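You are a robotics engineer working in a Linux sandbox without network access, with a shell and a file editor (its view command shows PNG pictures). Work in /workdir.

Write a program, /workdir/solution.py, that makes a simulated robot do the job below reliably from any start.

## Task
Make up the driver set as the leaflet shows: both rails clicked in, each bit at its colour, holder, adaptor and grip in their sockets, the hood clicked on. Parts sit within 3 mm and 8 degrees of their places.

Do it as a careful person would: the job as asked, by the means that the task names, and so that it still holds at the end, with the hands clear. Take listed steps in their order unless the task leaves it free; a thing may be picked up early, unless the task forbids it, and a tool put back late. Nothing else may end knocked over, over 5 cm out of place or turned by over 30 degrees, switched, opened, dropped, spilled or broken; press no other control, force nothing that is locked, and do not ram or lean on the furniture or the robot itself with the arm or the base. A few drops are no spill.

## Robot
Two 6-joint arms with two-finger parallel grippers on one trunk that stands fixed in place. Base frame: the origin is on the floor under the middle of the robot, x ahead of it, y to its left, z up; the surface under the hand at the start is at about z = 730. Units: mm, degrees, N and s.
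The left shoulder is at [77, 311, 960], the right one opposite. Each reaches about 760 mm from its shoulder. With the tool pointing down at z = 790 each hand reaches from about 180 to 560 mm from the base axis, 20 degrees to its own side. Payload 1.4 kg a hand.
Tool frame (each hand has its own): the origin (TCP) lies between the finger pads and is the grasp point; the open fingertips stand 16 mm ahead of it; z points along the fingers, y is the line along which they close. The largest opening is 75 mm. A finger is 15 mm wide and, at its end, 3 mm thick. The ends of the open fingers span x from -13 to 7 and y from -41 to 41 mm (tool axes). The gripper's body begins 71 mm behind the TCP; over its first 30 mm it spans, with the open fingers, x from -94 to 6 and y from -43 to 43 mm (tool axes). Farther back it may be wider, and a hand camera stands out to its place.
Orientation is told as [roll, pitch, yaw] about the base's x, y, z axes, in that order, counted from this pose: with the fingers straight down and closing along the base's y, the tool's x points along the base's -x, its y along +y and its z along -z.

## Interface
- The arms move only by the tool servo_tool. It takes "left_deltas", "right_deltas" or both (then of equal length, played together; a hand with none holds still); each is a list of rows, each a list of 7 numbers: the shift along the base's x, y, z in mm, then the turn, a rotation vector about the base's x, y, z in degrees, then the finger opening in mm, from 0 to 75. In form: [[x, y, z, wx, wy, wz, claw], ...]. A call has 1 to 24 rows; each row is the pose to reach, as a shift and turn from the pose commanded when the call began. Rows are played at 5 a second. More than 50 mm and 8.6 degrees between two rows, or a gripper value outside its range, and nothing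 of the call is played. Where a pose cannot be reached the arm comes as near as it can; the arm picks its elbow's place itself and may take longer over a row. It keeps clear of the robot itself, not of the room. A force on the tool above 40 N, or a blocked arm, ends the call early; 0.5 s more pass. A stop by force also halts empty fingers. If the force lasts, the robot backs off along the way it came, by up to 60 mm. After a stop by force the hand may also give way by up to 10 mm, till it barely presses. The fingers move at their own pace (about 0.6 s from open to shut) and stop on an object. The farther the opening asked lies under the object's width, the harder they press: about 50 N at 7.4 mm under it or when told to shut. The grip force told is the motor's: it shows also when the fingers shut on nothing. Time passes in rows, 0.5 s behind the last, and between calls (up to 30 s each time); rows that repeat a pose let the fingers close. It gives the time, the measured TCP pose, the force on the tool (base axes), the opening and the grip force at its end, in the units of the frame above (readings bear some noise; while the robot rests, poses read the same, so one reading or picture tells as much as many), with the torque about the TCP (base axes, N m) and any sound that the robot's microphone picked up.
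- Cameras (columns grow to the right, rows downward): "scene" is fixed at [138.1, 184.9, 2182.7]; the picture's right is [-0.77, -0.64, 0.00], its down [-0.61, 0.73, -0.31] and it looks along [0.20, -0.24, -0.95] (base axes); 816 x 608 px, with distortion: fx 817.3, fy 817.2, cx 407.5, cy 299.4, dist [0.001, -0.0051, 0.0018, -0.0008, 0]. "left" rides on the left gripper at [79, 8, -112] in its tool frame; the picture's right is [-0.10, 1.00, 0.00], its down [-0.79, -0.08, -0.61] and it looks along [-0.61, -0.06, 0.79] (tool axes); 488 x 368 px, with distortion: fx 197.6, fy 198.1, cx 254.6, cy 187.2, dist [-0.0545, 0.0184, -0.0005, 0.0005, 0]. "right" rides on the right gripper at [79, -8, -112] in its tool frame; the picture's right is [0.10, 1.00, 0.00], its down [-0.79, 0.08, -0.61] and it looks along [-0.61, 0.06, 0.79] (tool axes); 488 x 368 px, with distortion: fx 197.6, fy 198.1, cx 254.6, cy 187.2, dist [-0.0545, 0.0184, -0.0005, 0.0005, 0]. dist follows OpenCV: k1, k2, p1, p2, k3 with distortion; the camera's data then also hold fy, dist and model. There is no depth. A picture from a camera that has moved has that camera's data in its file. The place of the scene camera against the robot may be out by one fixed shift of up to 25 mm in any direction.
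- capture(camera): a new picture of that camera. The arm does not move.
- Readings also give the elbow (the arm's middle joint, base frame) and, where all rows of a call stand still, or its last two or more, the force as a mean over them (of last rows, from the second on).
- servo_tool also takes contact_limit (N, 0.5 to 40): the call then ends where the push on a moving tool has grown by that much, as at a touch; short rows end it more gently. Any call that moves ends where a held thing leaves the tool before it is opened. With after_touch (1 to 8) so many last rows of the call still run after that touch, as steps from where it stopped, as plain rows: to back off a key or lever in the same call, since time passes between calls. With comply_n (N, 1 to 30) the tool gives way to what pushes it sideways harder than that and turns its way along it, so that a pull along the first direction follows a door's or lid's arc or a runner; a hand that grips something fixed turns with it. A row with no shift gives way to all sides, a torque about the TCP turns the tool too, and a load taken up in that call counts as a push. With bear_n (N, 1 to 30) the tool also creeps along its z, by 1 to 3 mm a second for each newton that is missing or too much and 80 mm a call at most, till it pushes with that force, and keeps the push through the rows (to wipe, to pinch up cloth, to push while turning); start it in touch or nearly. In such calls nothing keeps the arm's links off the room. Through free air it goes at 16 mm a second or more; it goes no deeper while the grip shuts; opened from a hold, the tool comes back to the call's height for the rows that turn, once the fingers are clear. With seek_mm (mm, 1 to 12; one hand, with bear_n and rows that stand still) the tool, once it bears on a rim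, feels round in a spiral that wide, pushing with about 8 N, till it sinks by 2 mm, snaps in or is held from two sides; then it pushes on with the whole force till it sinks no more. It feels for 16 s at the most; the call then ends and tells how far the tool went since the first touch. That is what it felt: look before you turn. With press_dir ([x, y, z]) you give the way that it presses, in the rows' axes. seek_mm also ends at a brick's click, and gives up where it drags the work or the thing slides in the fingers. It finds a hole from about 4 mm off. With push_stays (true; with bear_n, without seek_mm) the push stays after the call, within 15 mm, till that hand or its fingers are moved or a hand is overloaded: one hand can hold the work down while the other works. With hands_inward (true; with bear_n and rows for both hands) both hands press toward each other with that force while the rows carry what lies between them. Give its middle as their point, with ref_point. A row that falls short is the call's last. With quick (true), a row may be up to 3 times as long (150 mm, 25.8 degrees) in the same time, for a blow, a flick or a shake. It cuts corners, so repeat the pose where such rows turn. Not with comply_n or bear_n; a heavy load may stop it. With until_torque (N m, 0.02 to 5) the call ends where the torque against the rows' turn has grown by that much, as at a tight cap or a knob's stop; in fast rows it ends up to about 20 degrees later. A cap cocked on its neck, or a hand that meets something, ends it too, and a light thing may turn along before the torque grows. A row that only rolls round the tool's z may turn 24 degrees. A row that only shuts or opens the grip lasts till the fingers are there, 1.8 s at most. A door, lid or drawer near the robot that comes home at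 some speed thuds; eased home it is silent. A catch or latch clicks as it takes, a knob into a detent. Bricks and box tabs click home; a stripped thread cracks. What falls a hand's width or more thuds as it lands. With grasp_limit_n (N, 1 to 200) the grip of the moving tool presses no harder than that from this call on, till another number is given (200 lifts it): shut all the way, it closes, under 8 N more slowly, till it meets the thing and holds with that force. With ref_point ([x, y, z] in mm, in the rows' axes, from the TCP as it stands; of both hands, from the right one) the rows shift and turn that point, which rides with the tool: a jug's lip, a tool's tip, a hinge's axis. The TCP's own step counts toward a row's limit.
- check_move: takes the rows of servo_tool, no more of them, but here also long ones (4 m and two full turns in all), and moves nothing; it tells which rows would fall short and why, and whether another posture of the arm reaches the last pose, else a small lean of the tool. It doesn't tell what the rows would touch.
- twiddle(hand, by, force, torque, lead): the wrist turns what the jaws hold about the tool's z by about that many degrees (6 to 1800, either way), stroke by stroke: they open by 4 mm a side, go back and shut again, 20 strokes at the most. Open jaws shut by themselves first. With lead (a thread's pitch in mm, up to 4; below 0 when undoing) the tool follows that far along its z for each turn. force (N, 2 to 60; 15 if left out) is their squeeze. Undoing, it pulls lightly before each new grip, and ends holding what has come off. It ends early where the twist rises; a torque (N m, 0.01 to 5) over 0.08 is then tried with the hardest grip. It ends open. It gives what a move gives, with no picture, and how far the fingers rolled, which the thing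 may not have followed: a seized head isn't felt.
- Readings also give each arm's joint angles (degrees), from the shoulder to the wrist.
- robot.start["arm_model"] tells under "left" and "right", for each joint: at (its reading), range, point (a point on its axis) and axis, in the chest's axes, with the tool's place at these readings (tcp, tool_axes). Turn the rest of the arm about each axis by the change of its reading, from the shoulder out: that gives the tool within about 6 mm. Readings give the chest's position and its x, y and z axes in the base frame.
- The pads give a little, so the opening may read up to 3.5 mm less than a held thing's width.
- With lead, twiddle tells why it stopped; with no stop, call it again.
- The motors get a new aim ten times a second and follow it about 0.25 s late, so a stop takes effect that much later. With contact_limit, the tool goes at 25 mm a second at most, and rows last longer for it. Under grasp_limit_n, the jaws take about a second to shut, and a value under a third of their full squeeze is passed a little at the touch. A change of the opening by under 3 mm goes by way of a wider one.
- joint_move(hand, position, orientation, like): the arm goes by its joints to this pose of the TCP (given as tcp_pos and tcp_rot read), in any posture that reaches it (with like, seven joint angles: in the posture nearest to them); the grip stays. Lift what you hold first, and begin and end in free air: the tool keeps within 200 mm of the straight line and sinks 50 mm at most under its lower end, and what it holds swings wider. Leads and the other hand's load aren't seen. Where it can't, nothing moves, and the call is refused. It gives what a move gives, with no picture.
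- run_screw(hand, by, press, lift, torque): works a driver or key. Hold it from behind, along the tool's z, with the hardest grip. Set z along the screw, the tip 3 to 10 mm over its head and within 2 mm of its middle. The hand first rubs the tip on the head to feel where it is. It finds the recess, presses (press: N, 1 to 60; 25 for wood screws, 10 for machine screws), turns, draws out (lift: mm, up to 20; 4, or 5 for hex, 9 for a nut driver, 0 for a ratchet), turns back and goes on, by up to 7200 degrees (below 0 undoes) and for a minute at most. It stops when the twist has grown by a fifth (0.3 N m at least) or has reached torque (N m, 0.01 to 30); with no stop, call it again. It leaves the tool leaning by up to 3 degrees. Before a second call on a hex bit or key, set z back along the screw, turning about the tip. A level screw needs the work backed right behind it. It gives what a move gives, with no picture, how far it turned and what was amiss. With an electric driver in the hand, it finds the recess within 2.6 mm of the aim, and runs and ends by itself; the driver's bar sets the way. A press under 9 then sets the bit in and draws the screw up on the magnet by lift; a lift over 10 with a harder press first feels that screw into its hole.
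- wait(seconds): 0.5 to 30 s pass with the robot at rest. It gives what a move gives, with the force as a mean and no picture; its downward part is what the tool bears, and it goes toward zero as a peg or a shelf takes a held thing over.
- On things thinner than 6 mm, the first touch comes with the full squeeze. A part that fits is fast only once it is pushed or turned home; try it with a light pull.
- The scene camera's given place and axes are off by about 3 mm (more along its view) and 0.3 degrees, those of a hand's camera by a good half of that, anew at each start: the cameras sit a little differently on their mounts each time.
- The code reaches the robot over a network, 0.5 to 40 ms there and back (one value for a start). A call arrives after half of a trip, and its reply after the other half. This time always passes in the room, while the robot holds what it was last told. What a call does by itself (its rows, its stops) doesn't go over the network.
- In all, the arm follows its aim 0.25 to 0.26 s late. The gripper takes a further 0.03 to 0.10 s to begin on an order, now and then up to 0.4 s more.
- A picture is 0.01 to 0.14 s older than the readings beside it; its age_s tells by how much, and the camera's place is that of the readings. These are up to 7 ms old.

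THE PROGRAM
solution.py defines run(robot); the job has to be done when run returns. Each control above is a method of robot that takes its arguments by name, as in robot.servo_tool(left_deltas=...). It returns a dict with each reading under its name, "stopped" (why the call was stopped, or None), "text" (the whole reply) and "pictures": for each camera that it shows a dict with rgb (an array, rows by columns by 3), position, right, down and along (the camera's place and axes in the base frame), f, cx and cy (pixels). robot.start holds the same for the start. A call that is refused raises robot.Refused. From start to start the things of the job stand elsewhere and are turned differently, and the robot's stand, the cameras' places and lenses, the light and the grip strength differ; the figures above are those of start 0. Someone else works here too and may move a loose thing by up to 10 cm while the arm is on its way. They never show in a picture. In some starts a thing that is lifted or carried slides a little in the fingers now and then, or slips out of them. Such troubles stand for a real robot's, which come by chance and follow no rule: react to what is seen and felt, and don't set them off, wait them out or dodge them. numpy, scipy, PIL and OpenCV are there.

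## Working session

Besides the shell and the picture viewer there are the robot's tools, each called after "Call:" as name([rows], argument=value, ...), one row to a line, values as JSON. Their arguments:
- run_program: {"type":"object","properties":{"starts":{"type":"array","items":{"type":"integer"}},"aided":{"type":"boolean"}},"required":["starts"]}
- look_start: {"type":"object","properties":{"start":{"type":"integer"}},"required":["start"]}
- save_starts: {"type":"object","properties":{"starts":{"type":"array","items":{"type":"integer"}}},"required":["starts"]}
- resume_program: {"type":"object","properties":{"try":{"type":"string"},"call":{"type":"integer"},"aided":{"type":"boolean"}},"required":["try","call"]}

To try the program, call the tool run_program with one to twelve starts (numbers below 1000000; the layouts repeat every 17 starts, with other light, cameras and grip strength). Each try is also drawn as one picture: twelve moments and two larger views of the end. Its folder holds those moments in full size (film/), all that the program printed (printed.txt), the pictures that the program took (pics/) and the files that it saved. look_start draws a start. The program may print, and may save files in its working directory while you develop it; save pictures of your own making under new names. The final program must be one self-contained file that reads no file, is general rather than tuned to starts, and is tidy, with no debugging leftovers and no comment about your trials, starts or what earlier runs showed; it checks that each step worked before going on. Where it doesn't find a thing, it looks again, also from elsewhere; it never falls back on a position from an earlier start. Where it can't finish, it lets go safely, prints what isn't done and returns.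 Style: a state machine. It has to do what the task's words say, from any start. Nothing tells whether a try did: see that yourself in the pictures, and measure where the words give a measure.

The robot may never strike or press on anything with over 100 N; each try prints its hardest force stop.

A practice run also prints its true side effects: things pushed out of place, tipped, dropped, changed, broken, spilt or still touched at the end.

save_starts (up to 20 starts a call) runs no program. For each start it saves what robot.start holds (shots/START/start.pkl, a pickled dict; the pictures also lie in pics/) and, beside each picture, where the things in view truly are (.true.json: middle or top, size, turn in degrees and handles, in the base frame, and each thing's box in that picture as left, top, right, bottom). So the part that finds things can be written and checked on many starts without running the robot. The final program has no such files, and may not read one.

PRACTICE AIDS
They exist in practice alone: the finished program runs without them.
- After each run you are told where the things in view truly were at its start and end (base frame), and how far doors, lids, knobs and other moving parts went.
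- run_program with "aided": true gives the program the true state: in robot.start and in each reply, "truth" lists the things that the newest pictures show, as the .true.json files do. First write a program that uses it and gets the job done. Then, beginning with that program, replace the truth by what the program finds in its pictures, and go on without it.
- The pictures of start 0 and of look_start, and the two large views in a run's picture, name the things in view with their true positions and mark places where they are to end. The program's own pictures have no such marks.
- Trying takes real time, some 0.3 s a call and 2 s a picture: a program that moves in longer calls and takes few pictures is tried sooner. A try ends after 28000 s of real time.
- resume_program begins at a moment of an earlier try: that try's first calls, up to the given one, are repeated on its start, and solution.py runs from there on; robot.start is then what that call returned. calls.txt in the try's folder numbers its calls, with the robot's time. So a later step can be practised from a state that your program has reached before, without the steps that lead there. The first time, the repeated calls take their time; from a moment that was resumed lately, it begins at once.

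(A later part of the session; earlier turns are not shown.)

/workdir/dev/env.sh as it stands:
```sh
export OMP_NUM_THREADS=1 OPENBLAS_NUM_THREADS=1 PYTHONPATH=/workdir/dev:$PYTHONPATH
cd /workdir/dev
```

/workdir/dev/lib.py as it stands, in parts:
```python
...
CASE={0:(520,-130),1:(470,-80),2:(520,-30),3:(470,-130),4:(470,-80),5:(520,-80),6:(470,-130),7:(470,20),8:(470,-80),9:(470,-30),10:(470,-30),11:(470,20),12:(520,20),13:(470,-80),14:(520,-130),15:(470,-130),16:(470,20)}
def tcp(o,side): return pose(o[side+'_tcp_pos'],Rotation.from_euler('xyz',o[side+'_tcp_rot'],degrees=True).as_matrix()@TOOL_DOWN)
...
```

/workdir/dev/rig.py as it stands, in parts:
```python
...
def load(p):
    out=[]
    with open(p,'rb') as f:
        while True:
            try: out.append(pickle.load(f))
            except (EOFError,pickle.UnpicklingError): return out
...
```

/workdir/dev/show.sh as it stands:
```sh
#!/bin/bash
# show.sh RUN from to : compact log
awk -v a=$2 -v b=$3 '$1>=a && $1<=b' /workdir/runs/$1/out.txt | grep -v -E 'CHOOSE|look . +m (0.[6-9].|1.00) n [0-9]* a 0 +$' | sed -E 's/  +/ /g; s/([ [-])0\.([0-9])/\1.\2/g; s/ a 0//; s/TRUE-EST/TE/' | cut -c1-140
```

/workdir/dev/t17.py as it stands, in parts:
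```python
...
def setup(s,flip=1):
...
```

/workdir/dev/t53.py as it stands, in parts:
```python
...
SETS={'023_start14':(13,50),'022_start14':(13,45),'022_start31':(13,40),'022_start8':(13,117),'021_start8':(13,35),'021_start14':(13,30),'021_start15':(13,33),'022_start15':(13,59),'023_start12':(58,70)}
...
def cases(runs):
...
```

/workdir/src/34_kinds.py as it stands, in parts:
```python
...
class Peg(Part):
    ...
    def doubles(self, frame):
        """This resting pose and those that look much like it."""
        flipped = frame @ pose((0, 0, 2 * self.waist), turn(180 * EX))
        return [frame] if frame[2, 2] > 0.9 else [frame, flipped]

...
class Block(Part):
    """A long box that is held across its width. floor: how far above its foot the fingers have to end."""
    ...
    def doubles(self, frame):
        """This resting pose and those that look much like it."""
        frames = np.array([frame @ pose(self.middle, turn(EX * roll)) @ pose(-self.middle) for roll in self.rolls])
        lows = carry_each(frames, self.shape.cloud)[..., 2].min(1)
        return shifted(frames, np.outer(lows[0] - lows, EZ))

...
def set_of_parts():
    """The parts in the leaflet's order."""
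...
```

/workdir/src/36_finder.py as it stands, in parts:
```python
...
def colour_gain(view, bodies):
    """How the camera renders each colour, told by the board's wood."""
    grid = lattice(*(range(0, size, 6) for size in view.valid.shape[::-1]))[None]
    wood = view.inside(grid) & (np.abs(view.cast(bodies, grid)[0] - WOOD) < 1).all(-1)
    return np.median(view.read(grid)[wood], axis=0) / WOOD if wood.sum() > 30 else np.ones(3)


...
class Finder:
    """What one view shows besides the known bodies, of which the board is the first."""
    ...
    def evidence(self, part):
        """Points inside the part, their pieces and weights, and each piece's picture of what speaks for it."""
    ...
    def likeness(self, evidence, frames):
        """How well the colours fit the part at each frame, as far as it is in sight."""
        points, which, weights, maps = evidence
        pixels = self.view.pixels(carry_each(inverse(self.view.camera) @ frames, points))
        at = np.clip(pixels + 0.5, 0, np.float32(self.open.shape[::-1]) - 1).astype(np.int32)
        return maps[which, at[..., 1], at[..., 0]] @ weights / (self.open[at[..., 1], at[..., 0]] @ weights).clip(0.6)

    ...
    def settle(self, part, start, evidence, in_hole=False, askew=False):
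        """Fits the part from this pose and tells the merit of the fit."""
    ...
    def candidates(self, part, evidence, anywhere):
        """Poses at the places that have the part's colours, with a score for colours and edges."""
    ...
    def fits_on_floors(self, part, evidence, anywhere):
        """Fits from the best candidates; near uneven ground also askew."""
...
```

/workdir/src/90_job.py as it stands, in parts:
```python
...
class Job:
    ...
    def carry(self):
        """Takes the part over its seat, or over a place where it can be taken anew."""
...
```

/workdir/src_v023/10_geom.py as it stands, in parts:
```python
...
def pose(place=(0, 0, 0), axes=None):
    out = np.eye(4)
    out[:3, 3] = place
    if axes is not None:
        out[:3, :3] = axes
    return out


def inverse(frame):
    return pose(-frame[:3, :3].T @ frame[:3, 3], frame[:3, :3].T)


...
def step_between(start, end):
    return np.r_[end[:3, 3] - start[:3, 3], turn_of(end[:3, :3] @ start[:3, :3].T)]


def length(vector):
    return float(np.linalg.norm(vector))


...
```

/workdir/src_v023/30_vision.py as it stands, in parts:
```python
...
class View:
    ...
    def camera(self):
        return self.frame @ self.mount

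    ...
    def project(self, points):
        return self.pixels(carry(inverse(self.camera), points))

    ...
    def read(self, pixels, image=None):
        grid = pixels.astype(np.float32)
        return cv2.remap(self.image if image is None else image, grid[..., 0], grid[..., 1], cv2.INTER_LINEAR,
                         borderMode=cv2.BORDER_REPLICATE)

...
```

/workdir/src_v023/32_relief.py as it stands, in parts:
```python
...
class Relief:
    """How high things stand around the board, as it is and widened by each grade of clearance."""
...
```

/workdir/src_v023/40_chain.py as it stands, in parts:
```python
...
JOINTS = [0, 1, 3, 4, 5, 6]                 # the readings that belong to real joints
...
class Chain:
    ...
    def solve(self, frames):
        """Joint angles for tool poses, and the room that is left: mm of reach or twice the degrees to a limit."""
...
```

```bash
. /workdir/dev/env.sh; cat > t62.py <<'E'
from t17 import *
from rig import load
def shots(run):
    f=open(f'/workdir/runs/{run}/shots.pkl','rb');out=[]
    while True:
        try: out.append(pickle.load(f))
        except EOFError: return out
if __name__=='__main__':
  for run in sorted(os.listdir('/workdir/runs')):
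    if run[:3] not in ('021','022','023','024'): continue
    s=int(run.split('start')[1]);C=load(f'/workdir/runs/{run}/calls.pkl');B,arms=setup(s%17);D={'left':[],'right':[]}
    for sh in shots(run):
        if not sh['placed']: continue
        side=sh['side'];arm=arms[side=='right']
        o=[c[2] for c in C[:sh['n']] if side+'_joint angles' in c[2]]
        if not o: continue
        q=np.array(o[-1][side+'_joint angles'])[JOINTS]
        T=pose(CASE[s%17]+(740,))@inverse(sh['fixed'][0])@sh['frame'];R=tcp(o[-1],side)
        qt,room=arm.chain.solve(T);D[side].append(np.r_[qt-q,room-arm.chain.solve(R)[1] if room<60 else np.nan,step_between(R,T)])
    for side in D:
        if len(D[side])>5: print(run,side[0],len(D[side]),np.nanmedian(D[side],axis=0).round(1),np.round(o[-1].get('chest position')))
E
python3 t62.py 2>/dev/null| cut -c1-200
```

```text
021_start12 l 101 [ 0.7  0.9 -1.6  1.5  2.7 -1.7 -3.5  1.7  1.2 -1.   2.9 -1.  -1.4] [ -0.  -0. 960.]
021_start12 r 113 [ -0.1   3.   -5.3   5.7   1.9  -0.3 -11.    1.6  -7.3  -7.1  -3.5   2.3  -0.8] [ -0.  -0. 960.]
021_start13 l 56 [ 0.2 -4.1  7.3 -6.9 -0.5  2.1 15.1 -4.3 -2.9  5.  -2.6 -1.9  1.5] [  0.  -0. 960.]
021_start13 r 141 [-1.   2.9 -4.7  6.1 -1.2 -1.7 -9.2 -0.4 -7.8 -4.8 -1.5  3.7  0.7] [  0.  -0. 960.]
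021_start14 l 27 [-0.  -2.5  3.8 -3.2  0.5  2.   8.3 -1.2  0.3  3.8 -0.8 -1.9  2.1] [ -0.   0. 960.]
021_start14 r 72 [-0.5 -4.3  7.3 -7.1 -1.8  0.6 17.  -2.9 -0.6  9.   2.3 -3.7 -0.1] [ -0.   0. 960.]
021_start15 r 33 [ 0.1 -0.2  0.3 -0.   0.1 -1.8  1.3 -0.6  0.5  0.8 -0.5 -0.1  1.7] [ -0.   0. 960.]
021_start5 l 44 [-0.3  0.7 -1.   1.  -0.3 -3.6 -2.   1.1  3.8 -2.5  1.4  0.7 -2.9] [  0.   0. 960.]
021_start5 r 126 [ 0.1  0.3 -0.3  0.8  0.9  0.7 -1.9 -0.4 -2.3 -1.2 -0.9  0.3 -0.8] [  0.   0. 960.]
021_start7 l 86 [ 0.8 -3.3  5.4 -5.5  1.3  2.1 11.2 -1.3 -3.1  3.4 -0.3 -3.1  1.4] [ -0.   0. 960.]
021_start7 r 77 [ 0.5  0.6 -1.1  1.4  1.8  1.1 -3.1 -0.4 -1.6 -0.8 -1.7  0.2 -1.1] [ -0.   0. 960.]
021_start8 r 58 [ 0.1  0.7 -1.1  1.5 -0.1  1.  -3.2 -0.5  1.2 -0.4  0.7  1.1 -0.7] [ -0.  -0. 960.]
021_start9 l 89 [-0.2 -0.8  1.3 -0.9  0.6  2.   2.2 -0.1  2.9  0.2  0.1  0.1  2.1] [ -0.  -0. 960.]
021_start9 r 56 [ 0.6  0.1 -0.3  0.1  1.4 -2.3 -0.6  0.8 -0.2  0.3 -1.5 -0.8  2.4] [ -0.  -0. 960.]
022_start14 r 27 [-0.6 -5.   9.  -7.9 -1.8  0.6 17.6 -3.8 -1.5  9.6  2.6 -3.3  0.1] [ -0.   0. 960.]
022_start15 r 48 [ 0.1  0.   0.1 -0.   0.4 -2.   0.6  0.2 -1.  -0.9 -1.1 -0.3  1.6] [ -0.   0. 960.]
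022_start31 r 46 [-0.1 -3.6  5.2 -6.1 -1.5  1.2 16.6 -2.7  4.   5.5  3.1 -2.7 -0.9] [ -0.  -0. 960.]
022_start8 l 8 [-0.6 -0.4  0.5 -0.4 -0.6  0.9 -2.1  0.7  1.9  0.1 -0.6 -0.2  1.4] [ -0.  -0. 960.]
022_start8 r 43 [-0.2  1.  -1.6  2.   0.2  0.4 -4.  -0.2 -2.4 -1.9 -0.4  1.1 -0.7] [ -0.  -0. 960.]
023_start10 l 81 [-0.2 -0.1  0.2  0.8  0.4  2.8  0.7 -3.1  3.7 -0.7  0.5  1.5  2.9] [ -0.  -0. 960.]
023_start10 r 61 [ 0.5 -1.4  2.3 -2.6  0.3 -1.7  4.8 -0.5  2.2  1.4 -0.  -1.8  2. ] [ -0.  -0. 960.]
023_start11 l 81 [ 0.9  0.5 -1.   0.8  2.7 -0.2 -2.4  1.   0.1  0.4  2.5 -1.1 -0.6] [ -0.  -0. 960.]
023_start11 r 51 [ 0.1  1.8 -3.1  3.2  2.  -3.4 -6.6  2.5 -5.6 -2.6 -3.8  0.3  2.7] [ -0.  -0. 960.]
023_start12 l 14 [ 0.7  0.6 -1.   0.9  2.6 -1.8 -2.   0.4  1.4 -2.9  3.2 -0.4 -0.3] [ -0.  -0. 960.]
023_start12 r 8 [  0.4   2.8  -4.6   5.2   1.8   0.4 -11.1  -0.5  -1.5  -5.   -2.    3.   -0.6] [ -0.  -0. 960.]
023_start14 r 42 [-0.4 -4.5  7.6 -7.3 -1.6  0.6 20.1 -3.3 -0.1  9.9  2.6 -3.5  0.1] [ -0.   0. 960.]
023_start16 l 90 [ 0.6 -2.9  4.7 -4.7  0.2 -1.7  9.6 -0.1 -4.5  3.8 -1.1 -3.2 -2.2] [ -0.   0. 960.]
023_start16 r 79 [ -1.5   3.   -4.7   5.2  -2.   -6.1  -8.8   5.1 -10.   -5.6  -1.1   1.9   4.5] [ -0.   0. 960.]
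023_start2 l 79 [ 0.4 -1.   1.9 -1.8  0.8 -2.1  3.1  0.1 -0.4  0.6  0.9 -1.5 -1.9] [  0.  -0. 960.]
023_start2 r 76 [ 0.2 -3.7  6.2 -5.9 -1.  -2.3 13.  -1.2  3.7  4.5  1.7 -3.1  2.5] [  0.  -0. 960.]
023_start3 l 10 [-0.3  1.7 -2.4  2.9  1.2  0.4 -5.1  1.   7.  -6.1  2.3  1.4  1.2] [  0.  -0. 960.]
023_start3 r 130 [ 0.1 -2.5  3.9 -3.8  0.1  3.4 10.3 -3.7  0.3  2.8  1.2 -0.9 -3. ] [  0.  -0. 960.]
023_start6 l 15 [-1.   1.  -1.3  2.4 -1.3 -2.  -5.1  1.   7.8 -4.3  1.   1.5 -1.3] [ -0.  -0. 960.]
023_start6 r 119 [-0.1 -0.8  1.1 -1.   0.1  1.2  3.1 -0.9 -1.1  1.6  0.4 -0.2 -1.2] [ -0.  -0. 960.]
024_start1 l 12 [ 0.2  0.8 -1.5  1.7  1.6 -1.6 -3.3  2.2  2.2 -2.3  1.9 -0.6 -1. ] [  0.  -0. 960.]
024_start1 r 21 [-1.3  1.7 -2.5  3.  -2.  -1.1 -4.8  0.1 -6.5 -2.9  0.7  2.6  0.1] [  0.  -0. 960.]
024_start12 l 23 [ 0.8  0.9 -1.7  1.5  2.7 -1.8 -3.8  0.  -0.6 -0.5  3.3 -0.1 -0.6] [ -0.  -0. 960.]
024_start12 r 13 [ 0.1  3.  -4.8  5.4  1.9  0.1 -9.8  0.4 -5.5 -3.8 -3.   2.3 -0.5] [ -0.  -0. 960.]
024_start14 l 9 [ 0.  -2.5  3.9 -3.4  0.6  2.   9.1 -0.7  0.3  3.9 -1.  -1.9  2. ] [ -0.   0. 960.]
024_start14 r 36 [-0.5 -4.4  7.5 -7.2 -1.6  0.7 17.  -3.  -0.4  9.3  2.4 -3.6 -0.2] [ -0.   0. 960.]
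024_start15 r 32 [ 0.2 -0.   0.1  0.1  0.4 -1.9  0.2  0.6 -0.5 -0.5 -0.7 -0.7  1.6] [ -0.   0. 960.]
024_start29 l 26 [ 0.9  0.7 -1.2  1.3  2.6 -1.8 -3.1 -0.1 -0.9 -0.8  3.2  0.  -0.4] [ -0.   0. 960.]
024_start29 r 8 [  0.5   2.7  -4.4   4.9   2.    0.5 -10.9  -0.6  -1.   -5.3  -2.1   2.9  -0.7] [ -0.   0. 960.]
024_start48 l 9 [-0.1 -1.8  2.3 -3.2  0.2  1.9  nan -0.2 -0.2  2.4  0.4 -2.   2.1] [ -0.   0. 960.]
024_start48 r 28 [-0.3 -4.1  6.7 -6.6 -1.6  0.8 16.7 -2.2  1.2  6.1  2.5 -3.  -0.9] [ -0.   0. 960.]
```

```bash
. /workdir/dev/env.sh; cat ../src/36_finder.py
```

```text
# ---------------------------------------------------------------------------------------------
# Finding parts: first by colours that nothing known explains, then by their edges.
# ---------------------------------------------------------------------------------------------

SIGHT, CLOSE_SIGHT = 300.0, 250.0           # how far off a part is made out on open ground, and among other things
LEANING_PLAY = np.array([2, 2, 1, 3, 3, 3])
LENIENT = np.float32([0.7, 0.55, 0.55, 0.55])       # a part's colours are less sure than the background's


def tones(colours):
    """Colours as brightness and tint, scaled so that 1 is a plain difference."""
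    colours = np.float32(colours) + 10
    total = colours.sum(-1, keepdims=True)
    return np.concatenate([np.log(total) / 0.4, colours / total / 0.035], -1)


def apart(these, those):
    gap = these - those
    return np.sqrt(np.einsum("...c,...c->...", gap, gap))


def colour_gain(view, bodies):
    """How the camera renders each colour, told by the board's wood."""
    grid = lattice(*(range(0, size, 6) for size in view.valid.shape[::-1]))[None]
    wood = view.inside(grid) & (np.abs(view.cast(bodies, grid)[0] - WOOD) < 1).all(-1)
    return np.median(view.read(grid)[wood], axis=0) / WOOD if wood.sum() > 30 else np.ones(3)


def presence(view, bodies, body, gain):
    """How much more the picture's colours are those of a body than those of what lies behind it."""
    pixels = view.project(carry(body.frame, body.shape.cloud))
    grid = lattice(*np.linspace(pixels.min(0), pixels.max(0), 25).T)[None]
    own, _, owner, trust = view.cast(bodies + [body], grid)
    mine = (owner == len(bodies)) & view.inside(grid) & (trust > 0.12)
    shown, own, behind = (tones(colours[mine]) for colours in (view.read(grid) / gain, own, view.cast(bodies, grid)[0]))
    return np.sum(apart(shown, behind).clip(0, 3) - apart(shown * LENIENT, own * LENIENT).clip(0, 3)) / (len(own) + 1)


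class Finder:
    """What one view shows besides the known bodies, of which the board is the first."""

    def __init__(self, view, bodies, ground):
        self.view, self.bodies, self.ground, self.top = view, list(bodies), ground, bodies[0].frame[2, 3]
        self.holes = bodies[0].frame @ level_poses([hole + (0,) for hole in RACK_HOLES + STAND_HOLES], [-90])
        rows, columns = view.valid.shape
        self.grid = np.stack(np.meshgrid(np.arange(0, columns, 2.0), np.arange(0, rows, 2.0)), -1)
        drawn, _, owner, _ = view.cast(bodies, self.grid)
        soft = cv2.GaussianBlur(view.image, (0, 0), 0.7)
        coarse, valid = soft[::2, ::2], view.valid[::2, ::2]
        gain = colour_gain(view, bodies)
        table = valid & (owner < 0) & (apart(tones(coarse / gain), tones(UNKNOWN)) < 2)
        if table.sum() > 300:
            drawn[owner < 0] = np.median(coarse[table], axis=0) / gain
        self.tones, self.unlikes = tones(soft / gain), {}
        self.odd = apart(self.tones, tones(cv2.medianBlur(np.uint8(soft), 61) / gain))
        expected = tones(np.pad(drawn.repeat(2, 0).repeat(2, 1), ((2, 2), (2, 2), (0, 0)), "edge"))
        for down, right in itertools.product((0, 2, 4), repeat=2):
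            self.odd = np.minimum(self.odd, apart(self.tones, expected[down:down + rows, right:right + columns]))
        self.open = view.valid & ~self.widened(np.isin(owner, [k for k, body in enumerate(bodies) if body.on_hand]))
        self.odd[self.widened(np.isin(owner, [k for k, body in enumerate(bodies)
                                              if isinstance(body, Part) and body.shape.bulk == body.shape.pieces]))] = 0
        self.known = Edges(view, bodies, 2.0)
        offset, alike = self.known.match(view, 2.0)
        self.confirmed = (alike > 0.6) & (np.abs(offset) < 1.2)
        explained = np.zeros((rows, columns), np.uint8)
        explained[tuple(np.round(self.known.pixels[self.confirmed]).astype(int).T[::-1])] = 1
        self.rest = copy.copy(view)         # the view without the edges that are explained
        self.rest.blurred = {1.5: view.slopes(1.5) * (1 - cv2.dilate(explained, np.ones((5, 5))))[..., None]}

    def widened(self, mask):
        """A mask on the coarse grid, as one on the picture with a small rim."""
        rows, columns = self.view.valid.shape
        return cv2.dilate(np.uint8(mask), np.ones((3, 3))).repeat(2, 0).repeat(2, 1)[:rows, :columns] > 0

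    def unlike(self, colour):
        if tuple(colour) not in self.unlikes:
            self.unlikes[tuple(colour)] = apart(self.tones * LENIENT, tones(colour) * LENIENT).clip(0.6)
        return self.unlikes[tuple(colour)]

    def speaks_for(self, piece):
        """How much each pixel speaks for this piece. A thin red one shows only as a line of its tint."""
        if np.ptp(piece.corners, axis=0).min() < 2.5:
            line = cv2.morphologyEx(self.tones[..., 1] - self.tones[..., 2], cv2.MORPH_TOPHAT, np.ones((7, 7)))
            return cv2.dilate(3 * line * (self.odd > 0.25) - 1, np.ones((3, 3)))
        return np.minimum(self.odd, 2.5) - np.minimum(self.unlike(piece.colours[0]), self.unlike(piece.colours[-1]))

    def evidence(self, part):
        """Points inside the part, their pieces and weights, and each piece's picture of what speaks for it."""
        pieces = [piece for piece in part.shape.pieces if piece.trust > 0.5 and np.ptp(piece.corners, axis=0).min() > 1]
        samples = [piece.samples() for piece in pieces]
        which = np.repeat(np.arange(len(pieces)), [len(points) for points in samples])
        weights = np.array([1.0 + (np.ptp(piece.corners, axis=0)[:2].min() > 11) for piece in pieces])[which]
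        maps = np.clip([self.speaks_for(piece) for piece in pieces], -1, 1.5) * self.open
        return np.vstack(samples), which, weights / weights.sum(), maps

    def likeness(self, evidence, frames):
        """How well the colours fit the part at each frame, as far as it is in sight."""
        points, which, weights, maps = evidence
        pixels = self.view.pixels(carry_each(inverse(self.view.camera) @ frames, points))
        at = np.clip(pixels + 0.5, 0, np.float32(self.open.shape[::-1]) - 1).astype(np.int32)
        return maps[which, at[..., 1], at[..., 0]] @ weights / (self.open[at[..., 1], at[..., 0]] @ weights).clip(0.6)

    def guesses(self, part, evidence, floors):
        """The part in each of its rests at each pixel that has its colours."""
        points, which, weights, maps = evidence
        main = np.bincount(which, weights).argmax()
        anchor = points[which == main].mean(0)
        strength = cv2.blur(maps[main].clip(0), (5, 5))[::2, ::2]
        rays = self.view.ground(self.grid, self.top + anchor[2] / 2) - self.view.camera[:3, 3]
        strength[(np.linalg.norm(rays, axis=-1) > SIGHT + 25) | (rays @ self.view.camera[:3, 2] < 0)] = 0
        pixels = self.grid[strength > max(0.15, np.sort(strength, axis=None)[-600])]
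        for (rest, headings), (floor, within) in itertools.product(part.rests, floors):
            held = carry(rest, anchor)
            places = self.view.ground(pixels, self.top + floor + held[2]) - EZ * held[2]
            places = places[np.abs(self.ground.under(places) - self.top - floor) < within]
            for some in np.array_split(places, len(places) * len(headings) // 4000 + 1) if len(places) else []:
                yield level_poses(some, headings) @ shifted(rest, -held * (1, 1, 0))

    @staticmethod
    def around(part, frame, count, shift, spin):
        """Poses spread evenly about this one: shifted on the floor, along and across, and turned if that shows."""
        centre, shows = carry(frame, part.middle), np.ptp(part.rests[0][1]) > 0 or frame[2, 2] < 0.9
        steps = (2 * qmc.Halton(3, scramble=False).random(count) - 1) * (*np.broadcast_to(shift, 2), spin * shows)
        turns = pose(centre) @ level_poses([(0, 0, 0)], steps[:, 2]) @ pose(-centre)
        return shifted(turns @ frame, steps * (1, 1, 0) @ turn(EZ * azimuth(frame[:, 0])).T)

    def leaning(self, part, frame):
        """The poses near this one in which the part would lean on uneven ground and that fit the edges best."""
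        trial = Body(part.outline, frame)
        for count, shift, spin in ((110, 13, 14), (50, 4, 5)):
            level = nudged(trial.frame, np.r_[0, 0, 0, np.degrees(np.cross(trial.frame[:3, :3] @ frame[2, :3], EZ))])
            laid = np.array([self.ground.laid(part, some) for some in self.around(part, level, count, shift, spin)])
            laid = laid[laid[:, 2, :3] @ frame[2, :3] < 0.999]
            if not len(laid):
                return []
            trial.frame = laid[len(laid) // 2]
            sweep(self.rest, [trial], trial, np.concatenate([self.around(part, some, 20, shift / 4, spin / 4) for some in laid]), 1.5)
        return part.doubles(trial.frame)

    def drop(self, part, frame):
        """How far this pose is from one in which the part would rest."""
        return np.abs(np.diff(carry_each(np.array([frame, self.ground.laid(part, frame)]), part.shape.cloud)[..., 2], axis=0)).mean()

    def settle(self, part, start, evidence, in_hole=False, askew=False):
        """Fits the part from this pose and tells the merit of the fit."""
        trial = Body(part.shape, start, LEANING_PLAY if askew else part.resting_play(start, 0.7 if in_hole else 3, 6))
        scene = [body.backdrop() for body in self.bodies] + [trial]
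        if not in_hole:
            search(self.view, scene, trial, rounds=(2.0, 1.2))
        fit([self.view], scene, (2.5, 1.5))
        if askew and trial.match > 0.5:     # one view leaves its depth open: it is where it would rest
            ray = unit(carry(trial.frame, part.middle) - self.view.camera[:3, 3])
            trial.frame = min((shifted(trial.frame, ray * depth) for depth in range(-9, 16, 3)),
                              key=lambda frame: self.drop(part, frame))
            fit([self.view], scene, (2.5, 1.5))
        cloud, trial.centre = carry(trial.frame, part.shape.cloud), carry(trial.frame, part.middle)
        trial.in_hole, trial.askew, trial.rivals = in_hole, askew, []
        trial.among = not in_hole and self.ground.under(cloud[cloud[:, 2] < cloud[:, 2].min() + 5]).max() > self.top + 4
        trial.colour = self.likeness(evidence, trial.frame[None])[0]
        drop = 0 if in_hole else self.drop(part, trial.frame)
        oddity = 0.08 * askew + 0.05 * (1 - start[2, 2]) + np.clip((drop - 1.5) / 10, 0, 0.45)
        trial.merit = trial.match + min(len(evidence[0]) / 50, 0.5) * np.clip(trial.colour, in_hole - 1, 1) - oddity
        trial.rank = trial.merit + 0.3 * np.log1p(trial.seen * trial.match) - 0.3 * askew
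        trial.credible = self.credible(part, trial)
        return trial

    def credible(self, part, trial):
        """Whether the fit is good, near and in plain sight, and the edges that it would hide are hidden indeed."""
        cloud = carry(trial.frame, part.shape.cloud)
        pixels = np.clip(self.view.project(cloud) + 0.5, 0, np.array(self.open.shape[::-1]) - 1).astype(int)
        trial.sight = self.open[pixels[:, 1], pixels[:, 0]].mean()
        reach = length(cloud.mean(0) - self.view.camera[:3, 3])
        hidden = np.all([self.view.cast([trial], self.known.pixels + side * self.known.across)[2] == 0
                         for side in (-2, 2)], axis=0) if len(self.confirmed) else []
        trial.through = 0 if trial.in_hole else self.confirmed[hidden].sum() / (np.sum(hidden) + 4 + trial.seen / 10)
        trial.reach = reach  #D
        if trial.among and (trial.through > 0.25 or reach > CLOSE_SIGHT or trial.seen < 20):
            return False
        return (trial.sight > 0.7 and (trial.through < 0.35 or trial.match > 0.8 or trial.merit > 1.1)
                and reach < SIGHT and trial.seen > 8 and trial.match > 0.25 + min(trial.seen, 100) / 300 and trial.merit > 0.7)

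    def in_holes(self, part):
        """The best fit of a part in the holes of the racks."""
        if not part.lead_in:
            return None
        evidence, near = self.evidence(part), self.view.inside(self.view.project(self.holes[:, :3, 3]))
        scores = np.where(near, self.likeness(evidence, self.holes), -9)
        enough = 0.2 if len(evidence[0]) > 15 else -2           # few points tell nothing against it
        trials = [self.settle(part, hole, evidence, True) for hole in self.holes[scores > enough]]
        return max((trial for trial in trials if trial.credible), key=lambda trial: trial.merit, default=None)

    def candidates(self, part, evidence, anywhere):
        """Poses at the places that have the part's colours, with a score for colours and edges."""
        batches = list(self.guesses(part, evidence, [(-BOARD_THICK, 2), (0, 4)] + [(9, 6)] * anywhere))
        if not batches:
            return
        frames, scores = np.concatenate(batches), np.concatenate([self.likeness(evidence, some) for some in batches])
        centres, others = carry_each(frames, [part.middle])[:, 0], [body.backdrop() for body in self.bodies[:2]]
        for _ in range(50 if anywhere else 20):
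            k = scores.argmax()
            if scores[k] < 0.12:
                break
            trial = Body(part.outline, frames[k])
            for count, shift, spin in part.sweeps:
                edges = sweep(self.rest, others + [trial], trial, self.around(part, trial.frame, count, shift, spin), 1.5)
            yield edges + 0.25 * min(self.likeness(evidence, trial.frame[None])[0], 1), trial.frame
            alike = (np.abs(frames[:, 2, 2] - frames[k, 2, 2]) < 0.5) | isinstance(part, Block)
            scores[alike & (np.linalg.norm(centres - centres[k], axis=1) < 14)] = -1

    def fits_on_floors(self, part, evidence, anywhere):
        """Fits from the best candidates; near uneven ground also askew."""
        ranked = sorted(self.candidates(part, evidence, anywhere), key=lambda pair: -pair[0])
        centres = carry_each(np.reshape([frame for _, frame in ranked], (-1, 4, 4)), [part.middle])
        twins = np.tril(np.linalg.norm(centres - centres[:, 0], axis=2) < 4, -1).any(1)
        for score, frame in list(itertools.compress(ranked, ~twins))[:6 if anywhere else 3]:
            if score < 0.6 * ranked[0][0]:
                break
            trials = [self.settle(part, start, evidence) for start in part.doubles(frame)]
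            cloud = carry(frame, part.shape.cloud)
            floor = cloud[:, 2].min()
            around = self.ground.under(cloud[cloud[:, 2] < floor + 5, None] + lattice((-8, 0, 8), (-8, 0, 8), [0]))
            if np.abs(around - floor).max() > 4 and 0.3 < max(trial.match for trial in trials) < 0.85:
                trials += [self.settle(part, start, evidence, askew=True) for start in self.leaning(part, frame)]
            yield from trials

    def on_floors(self, part, anywhere=False):
        """The best fit of a part on the table or the board, or also on what stands there.
        Its rivals, the poses that fit nearly as well, are tried first in the next view, each with its handicap."""
        if part.racked and not anywhere:
            return None
        evidence = self.evidence(part)
        trials = [self.settle(part, frame, evidence, askew=askew) for frame, askew, _ in part.rivals]
        for trial, (*_, handicap) in zip(trials, part.rivals):
            trial.rank += (0.6 - handicap) / 2
        if not any(trial.credible and trial.match > 0.68 and not trial.askew for trial in trials):
            trials += self.fits_on_floors(part, evidence, anywhere)
        trials.sort(key=lambda trial: -trial.rank)
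        best = next((trial for trial in trials if trial.credible and (anywhere or not trial.among)), None)
        near = [trial for trial in trials if best and length(trial.centre - best.centre) < 30]
        if not near or (near[0] is not best and length(step_between(near[0].frame, best.frame)) > 8):
            return None
        if isinstance(part, Peg) and trials[0].rank > near[0].rank + 0.25:
            return None
        for trial in near:
            if trial.rank > best.rank - 0.6 and len(best.rivals) < 8 and all(
                    length(step_between(trial.frame, rival[0])) > 8 for rival in best.rivals):
                best.rivals.append((trial.frame, trial.askew, best.rank - trial.rank))
        return best

    def assign(self, parts, sought=None):
        """The parts that this view shows, each with its fit. The surest has the first claim to a place."""
        parts = list(parts)
        for spot in (self.in_holes, lambda part: self.on_floors(part, part is sought)):
            fits = {part: spot(part) for part in parts}
            while any(fits.values()):
                part = max((part for part in fits if fits[part]),
                           key=lambda part: fits[part].merit - part.refuted_at(fits[part].centre))
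                best = fits.pop(part)
                parts.remove(part)
                yield part, best
                covered = self.widened(self.view.cast([best], self.grid)[2] == 0)
                self.odd[covered] = 0
                self.bodies.append(best)
                self.holes = self.holes[np.linalg.norm(self.holes[:, :3, 3] - best.frame[:3, 3], axis=1) > 4]
                for other, trial in fits.items():
                    if trial and covered[self.widened(self.view.cast([trial], self.grid)[2] == 0)].any():
                        fits[other] = spot(other)
```

```bash
. /workdir/dev/env.sh; bash show.sh 024_start48 0 16 | head -30; python3 ds.py 024_start48 '[15,17,37,39,41,52]' 1.3 3 None raw
```

```text
0 LOCATE None None
1 board [531.8 -126.3 738.5] .86
1 leaflet [251.2 -43.4 -10.0 .15 1.12 -.42] .97
1 SURVEY None None
7 calib left [-2.4 -1.23 1.20 .01 -.03 .06] .98
8 found purple bit [39.9 220.1 24.7] [.00 .00 1.00] 1.08 .99 False True
8 found white bit [39.9 300.2 24.7] [-.00 .00 1.00] .95 .91 False True
8 found pink bit [-20.3 260.3 24.7] [.00 .00 1.00] .98 .87 False True
8 found orange bit [-20.3 220.3 24.7] [.00 .00 1.00] .83 .85 False True
8 found blue bit [-19.9 179.8 24.8] [-.00 -.00 1.00] .83 .78 False True
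8 found red bit [39.8 260.1 24.7] [.00 .00 1.00] .74 .76 False True
8 found yellow bit [40.5 179.8 24.8] [-.00 -.00 1.00] .95 .57 False True
8 found green bit [-20.5 300.3 24.7] [.00 .00 1.00] .88 .55 False True
8 SURVEY None None
14 calib right [.96 -1.46 .21 .14 -.07 .05] 1.00
15 SURVEY None None
```

View /workdir/v/a.png

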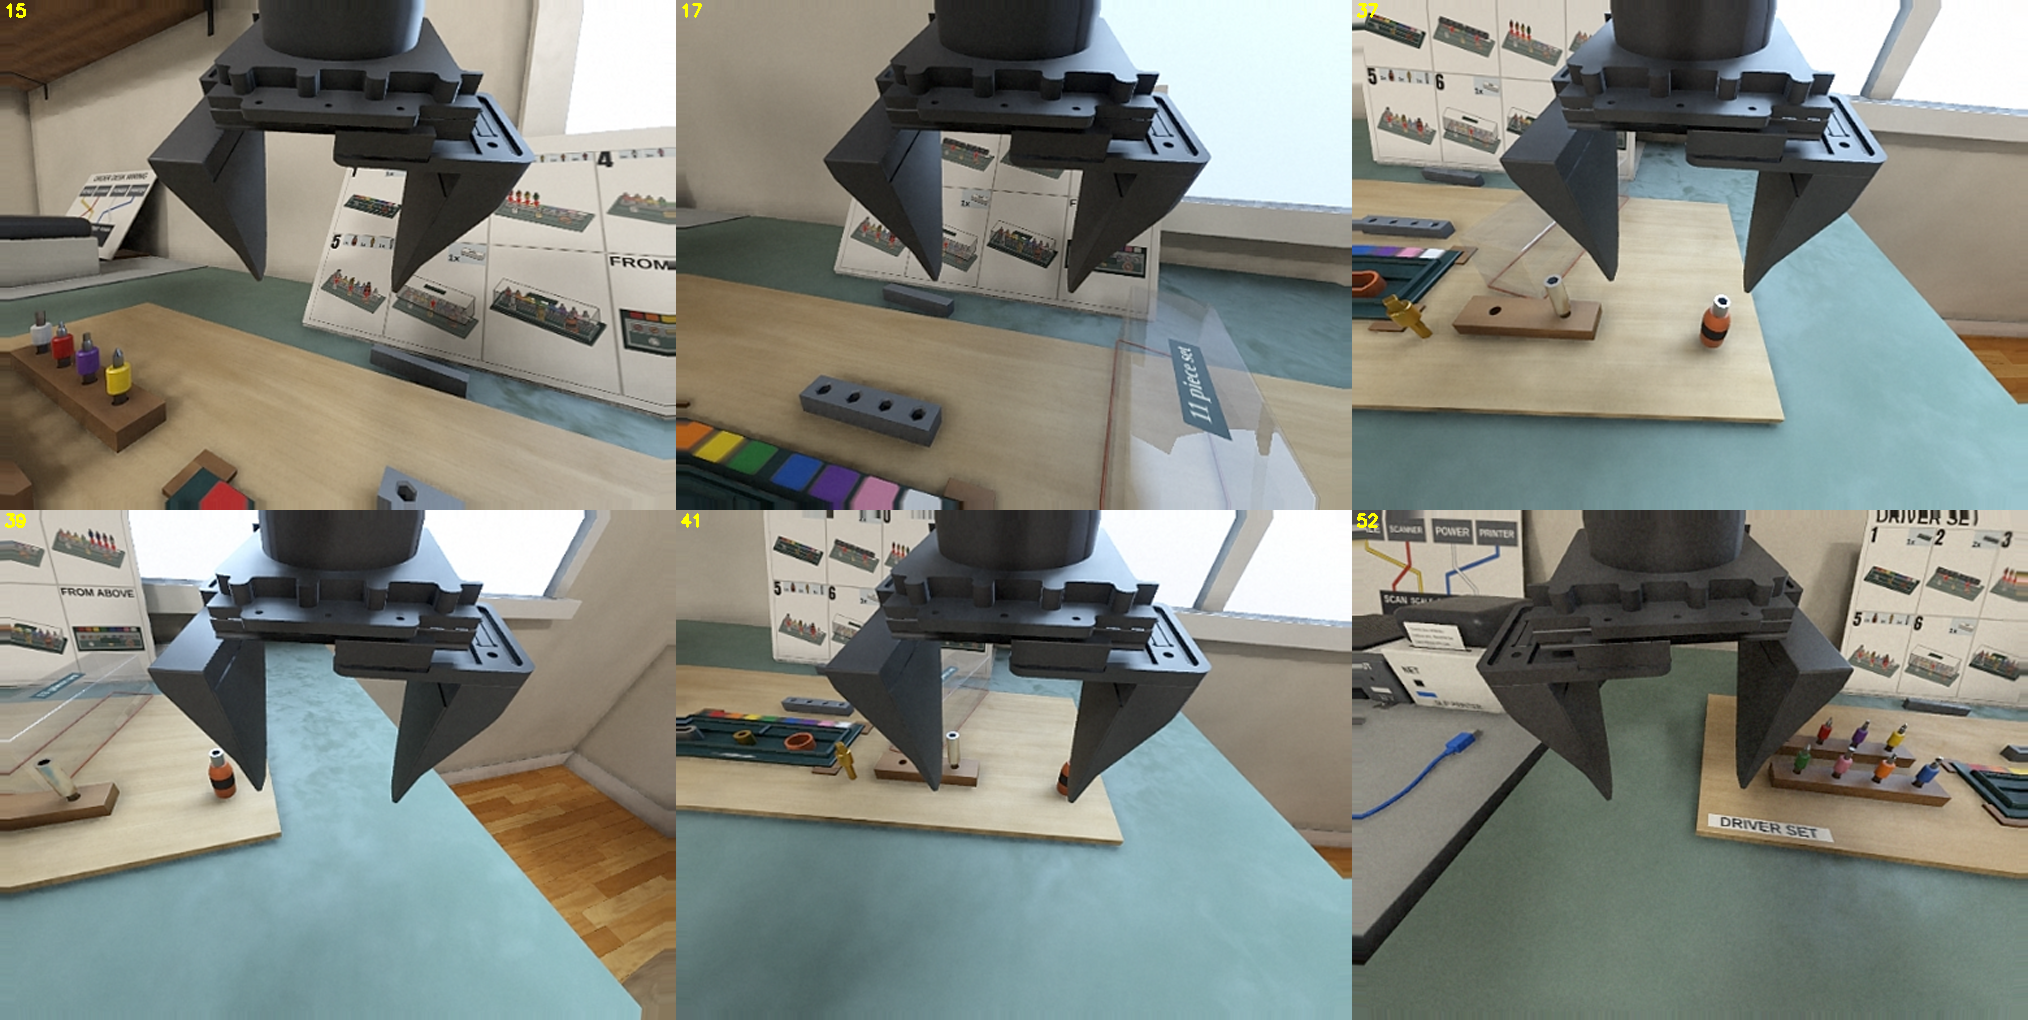

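```bash
. /workdir/dev/env.sh; cat t53.py; cat both.sh; cat t41.py
```

```text
# far-rail regression: fresh search in every look before the first grasp of it
from ds import *
SETS={'023_start14':(13,50),'022_start14':(13,45),'022_start31':(13,40),'022_start8':(13,117),'021_start8':(13,35),'021_start14':(13,30),'021_start15':(13,33),'022_start15':(13,59),'023_start12':(58,70)}
def far_truth(run,T,B):
    c=[x for x in T if x[0]=='rail' and carry(inverse(B[0].frame),x[1][:3,3])[0]>178];return c[0]
def cases(runs):
  for run in runs:
    a,b=SETS[run]
    for s,v,B,K,T in looks(run,range(a,b)):
        if not s['placed']: continue
        t=far_truth(run,T,B);p=PARTS['rail'];c=carry(t[1],p.middle);px=v.project(carry(t[1],p.shape.cloud))
        if length(c-v.camera[:3,3])>295 or v.inside(px).mean()<.9: continue
        if (v.cast(B+[k for k in K if k.on_hand],px[None])[2]>=3).mean()>.25: continue
        K=[k for k,q in zip(K,s['parts']) if not(q[0]=='rail' and length(q[1][:3,3]-c)<45 and not q[2])]
        yield run,s,v,B,K,t,c
if __name__=='__main__':
  runs=list(SETS)[int(sys.argv[1])::2];out=[];t0=time.time();n=0
  for run,s,v,B,K,t,c in cases(runs):
    Ks=[]
    for k in K:
        q=Block('x',k.shape,(0,0,0),0,(1,1,1),0);q.frame,q.on_hand,q.used=k.frame,k.on_hand,k.used;Ks.append(q)
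    F=Finder(v,B+Ks,Relief(B[0],B[:3]));P=set_of_parts()[:2];got=[x for p,x in F.assign(P,P[0]) if length(x.centre-c)<45];n+=1
    out.append((run[1:3]+'/'+run[9:],s['n'],'-' if not got else '%d%s/%d'%(length(got[0].centre-c),'A'*got[0].askew,100*got[0].match)))
  for r in dict.fromkeys(o[0] for o in out): print(r,' '.join('%d:%s'%o[1:] for o in out if o[0]==r))
  print('%.1f s'%((time.time()-t0)/n))
python3 $1 0 > /tmp/o0.txt 2>&1 & python3 $1 1 > /tmp/o1.txt 2>&1; wait; cat /tmp/o0.txt /tmp/o1.txt
# replay a run and show the finder's trials at given calls
from lib import *
import hooks
from rig import Replay,Halt
R=Replay(sys.argv[1]);ns=eval(sys.argv[2]);hooks.S['quiet']=True
st=Finder.settle
def spy(self,part,start,*a,**k):
    t=st(self,part,start,*a,**k);bo=lambda f:carry(inverse(self.bodies[0].frame),carry(f,part.middle)).round()
    if R.n in ns and t.match>.25 and t.merit>.5: print(R.n,part.name,bo(start),'->',bo(t.frame),t.frame[:3,2].round(1),'c%.2f m%.2f merit%.2f rank%.2f n%d thr%.2f s%.2f'%(t.colour,t.match,t.merit,t.rank,t.seen,t.through,t.sight),'A'*t.askew,'among'*int(t.among),t.credible)
    if R.n>max(ns): sys.exit()
    return t
Finder.settle=spy
try: run(R)
except Halt as e: print(e)
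```

```bash
. /workdir/dev/env.sh; cat > t63.py <<'E'
from t53 import *
SETS['024_start48']=(13,120);SETS['024_start14']=(13,34)
run=sys.argv[1];ns=eval(sys.argv[2])
for run,s,v,B,K,t,c in cases([run]):
    if s['n'] not in ns: continue
    Ks=[]
    for k in K:
        q=Block('x',k.shape,(0,0,0),0,(1,1,1),0);q.frame,q.on_hand,q.used=k.frame,k.on_hand,k.used;Ks.append(q)
    F=Finder(v,B+Ks,Relief(B[0],B[:3]));p=set_of_parts()[0];ev=F.evidence(p);bo=lambda f:carry(inverse(B[0].frame),carry(f,p.middle)).round()
    print(s['n'],'truth',bo(t[1]),'dist %.0f'%length(c-v.camera[:3,3]),'like',F.likeness(ev,np.array(p.doubles(t[1]))).round(2),'gain',colour_gain(v,B).round(2),'col',v.read(v.project(carry(t[1],[p.middle]))[None]).round())
    px=np.round(v.project(carry(t[1],[p.middle]))[0]).astype(int);print('  odd',F.odd[px[1]-3:px[1]+4,px[0]].round(1),'map',ev[3][0][px[1]-3:px[1]+4,px[0]].round(1))
    for sc,fr in sorted(F.candidates(p,ev,False),key=lambda x:-x[0])[:6]: print('  cand %.2f'%sc,bo(fr))
    for f in p.doubles(t[1])[:4]:
        x=F.settle(p,f,ev);print('  from truth',bo(x.frame),'c%.2f m%.2f merit%.2f rank%.2f n%d thr%.2f s%.2f'%(x.colour,x.match,x.merit,x.rank,x.seen,x.through,x.sight),x.credible)
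    for x in F.fits_on_floors(p,ev,False):
        if x.match>.4: print('  fit',bo(x.frame),'c%.2f m%.2f merit%.2f rank%.2f n%d thr%.2f s%.2f'%(x.colour,x.match,x.merit,x.rank,x.seen,x.through,x.sight),'A'*x.askew,x.credible)
E
python3 t63.py 024_start48 '[15,17]'
```

```text
15 truth [208.  17.  -2.] dist 286 like [1.16 1.15 1.28 1.31] gain [0.87 0.91 1.03] col [[[22. 22. 21.]]]
  odd [3.2 3.  3.  3.  3.  2.8 2.1] map [1.2 1.3 1.3 1.4 1.4 1.5 1.4]
  cand 0.84 [212.  17.  -3.]
  cand 0.84 [209.  18.  -2.]
  cand 0.84 [213.  17.  -3.]
  cand 0.84 [211.  17.  -3.]
  cand 0.83 [211.  16.  -3.]
  cand 0.83 [210.  17.  -2.]
  from truth [199.  16.  -2.] c1.25 m0.17 merit0.62 rank1.53 n114 thr0.51 s1.00 False
  from truth [204.  18.  -2.] c1.23 m0.44 merit0.89 rank2.01 n91 thr0.00 s1.00 False
  from truth [205.  18.  -3.] c1.31 m0.40 merit0.80 rank1.89 n91 thr0.00 s1.00 False
  from truth [202.  18.  -3.] c1.30 m0.29 merit0.79 rank1.84 n109 thr0.29 s1.00 False
  fit [203.  18.  -2.] c1.26 m0.43 merit0.88 rank1.99 n92 thr0.00 s1.00  False
  fit [192.  19.   8.] c1.16 m0.53 merit0.58 rank1.76 n93 thr0.00 s1.00  False
  fit [184.  19.   7.] c1.27 m0.67 merit0.87 rank1.74 n72 thr0.35 s1.00 A True
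  fit [190.  19.   5.] c1.31 m0.45 merit0.38 rank1.34 n145 thr0.21 s1.00 A False
  fit [187.  19.   8.] c1.32 m0.78 merit0.65 rank1.63 n88 thr0.00 s1.00 A False
  fit [185.  19.   8.] c1.32 m0.68 merit0.83 rank1.71 n74 thr0.21 s1.00 A True
```

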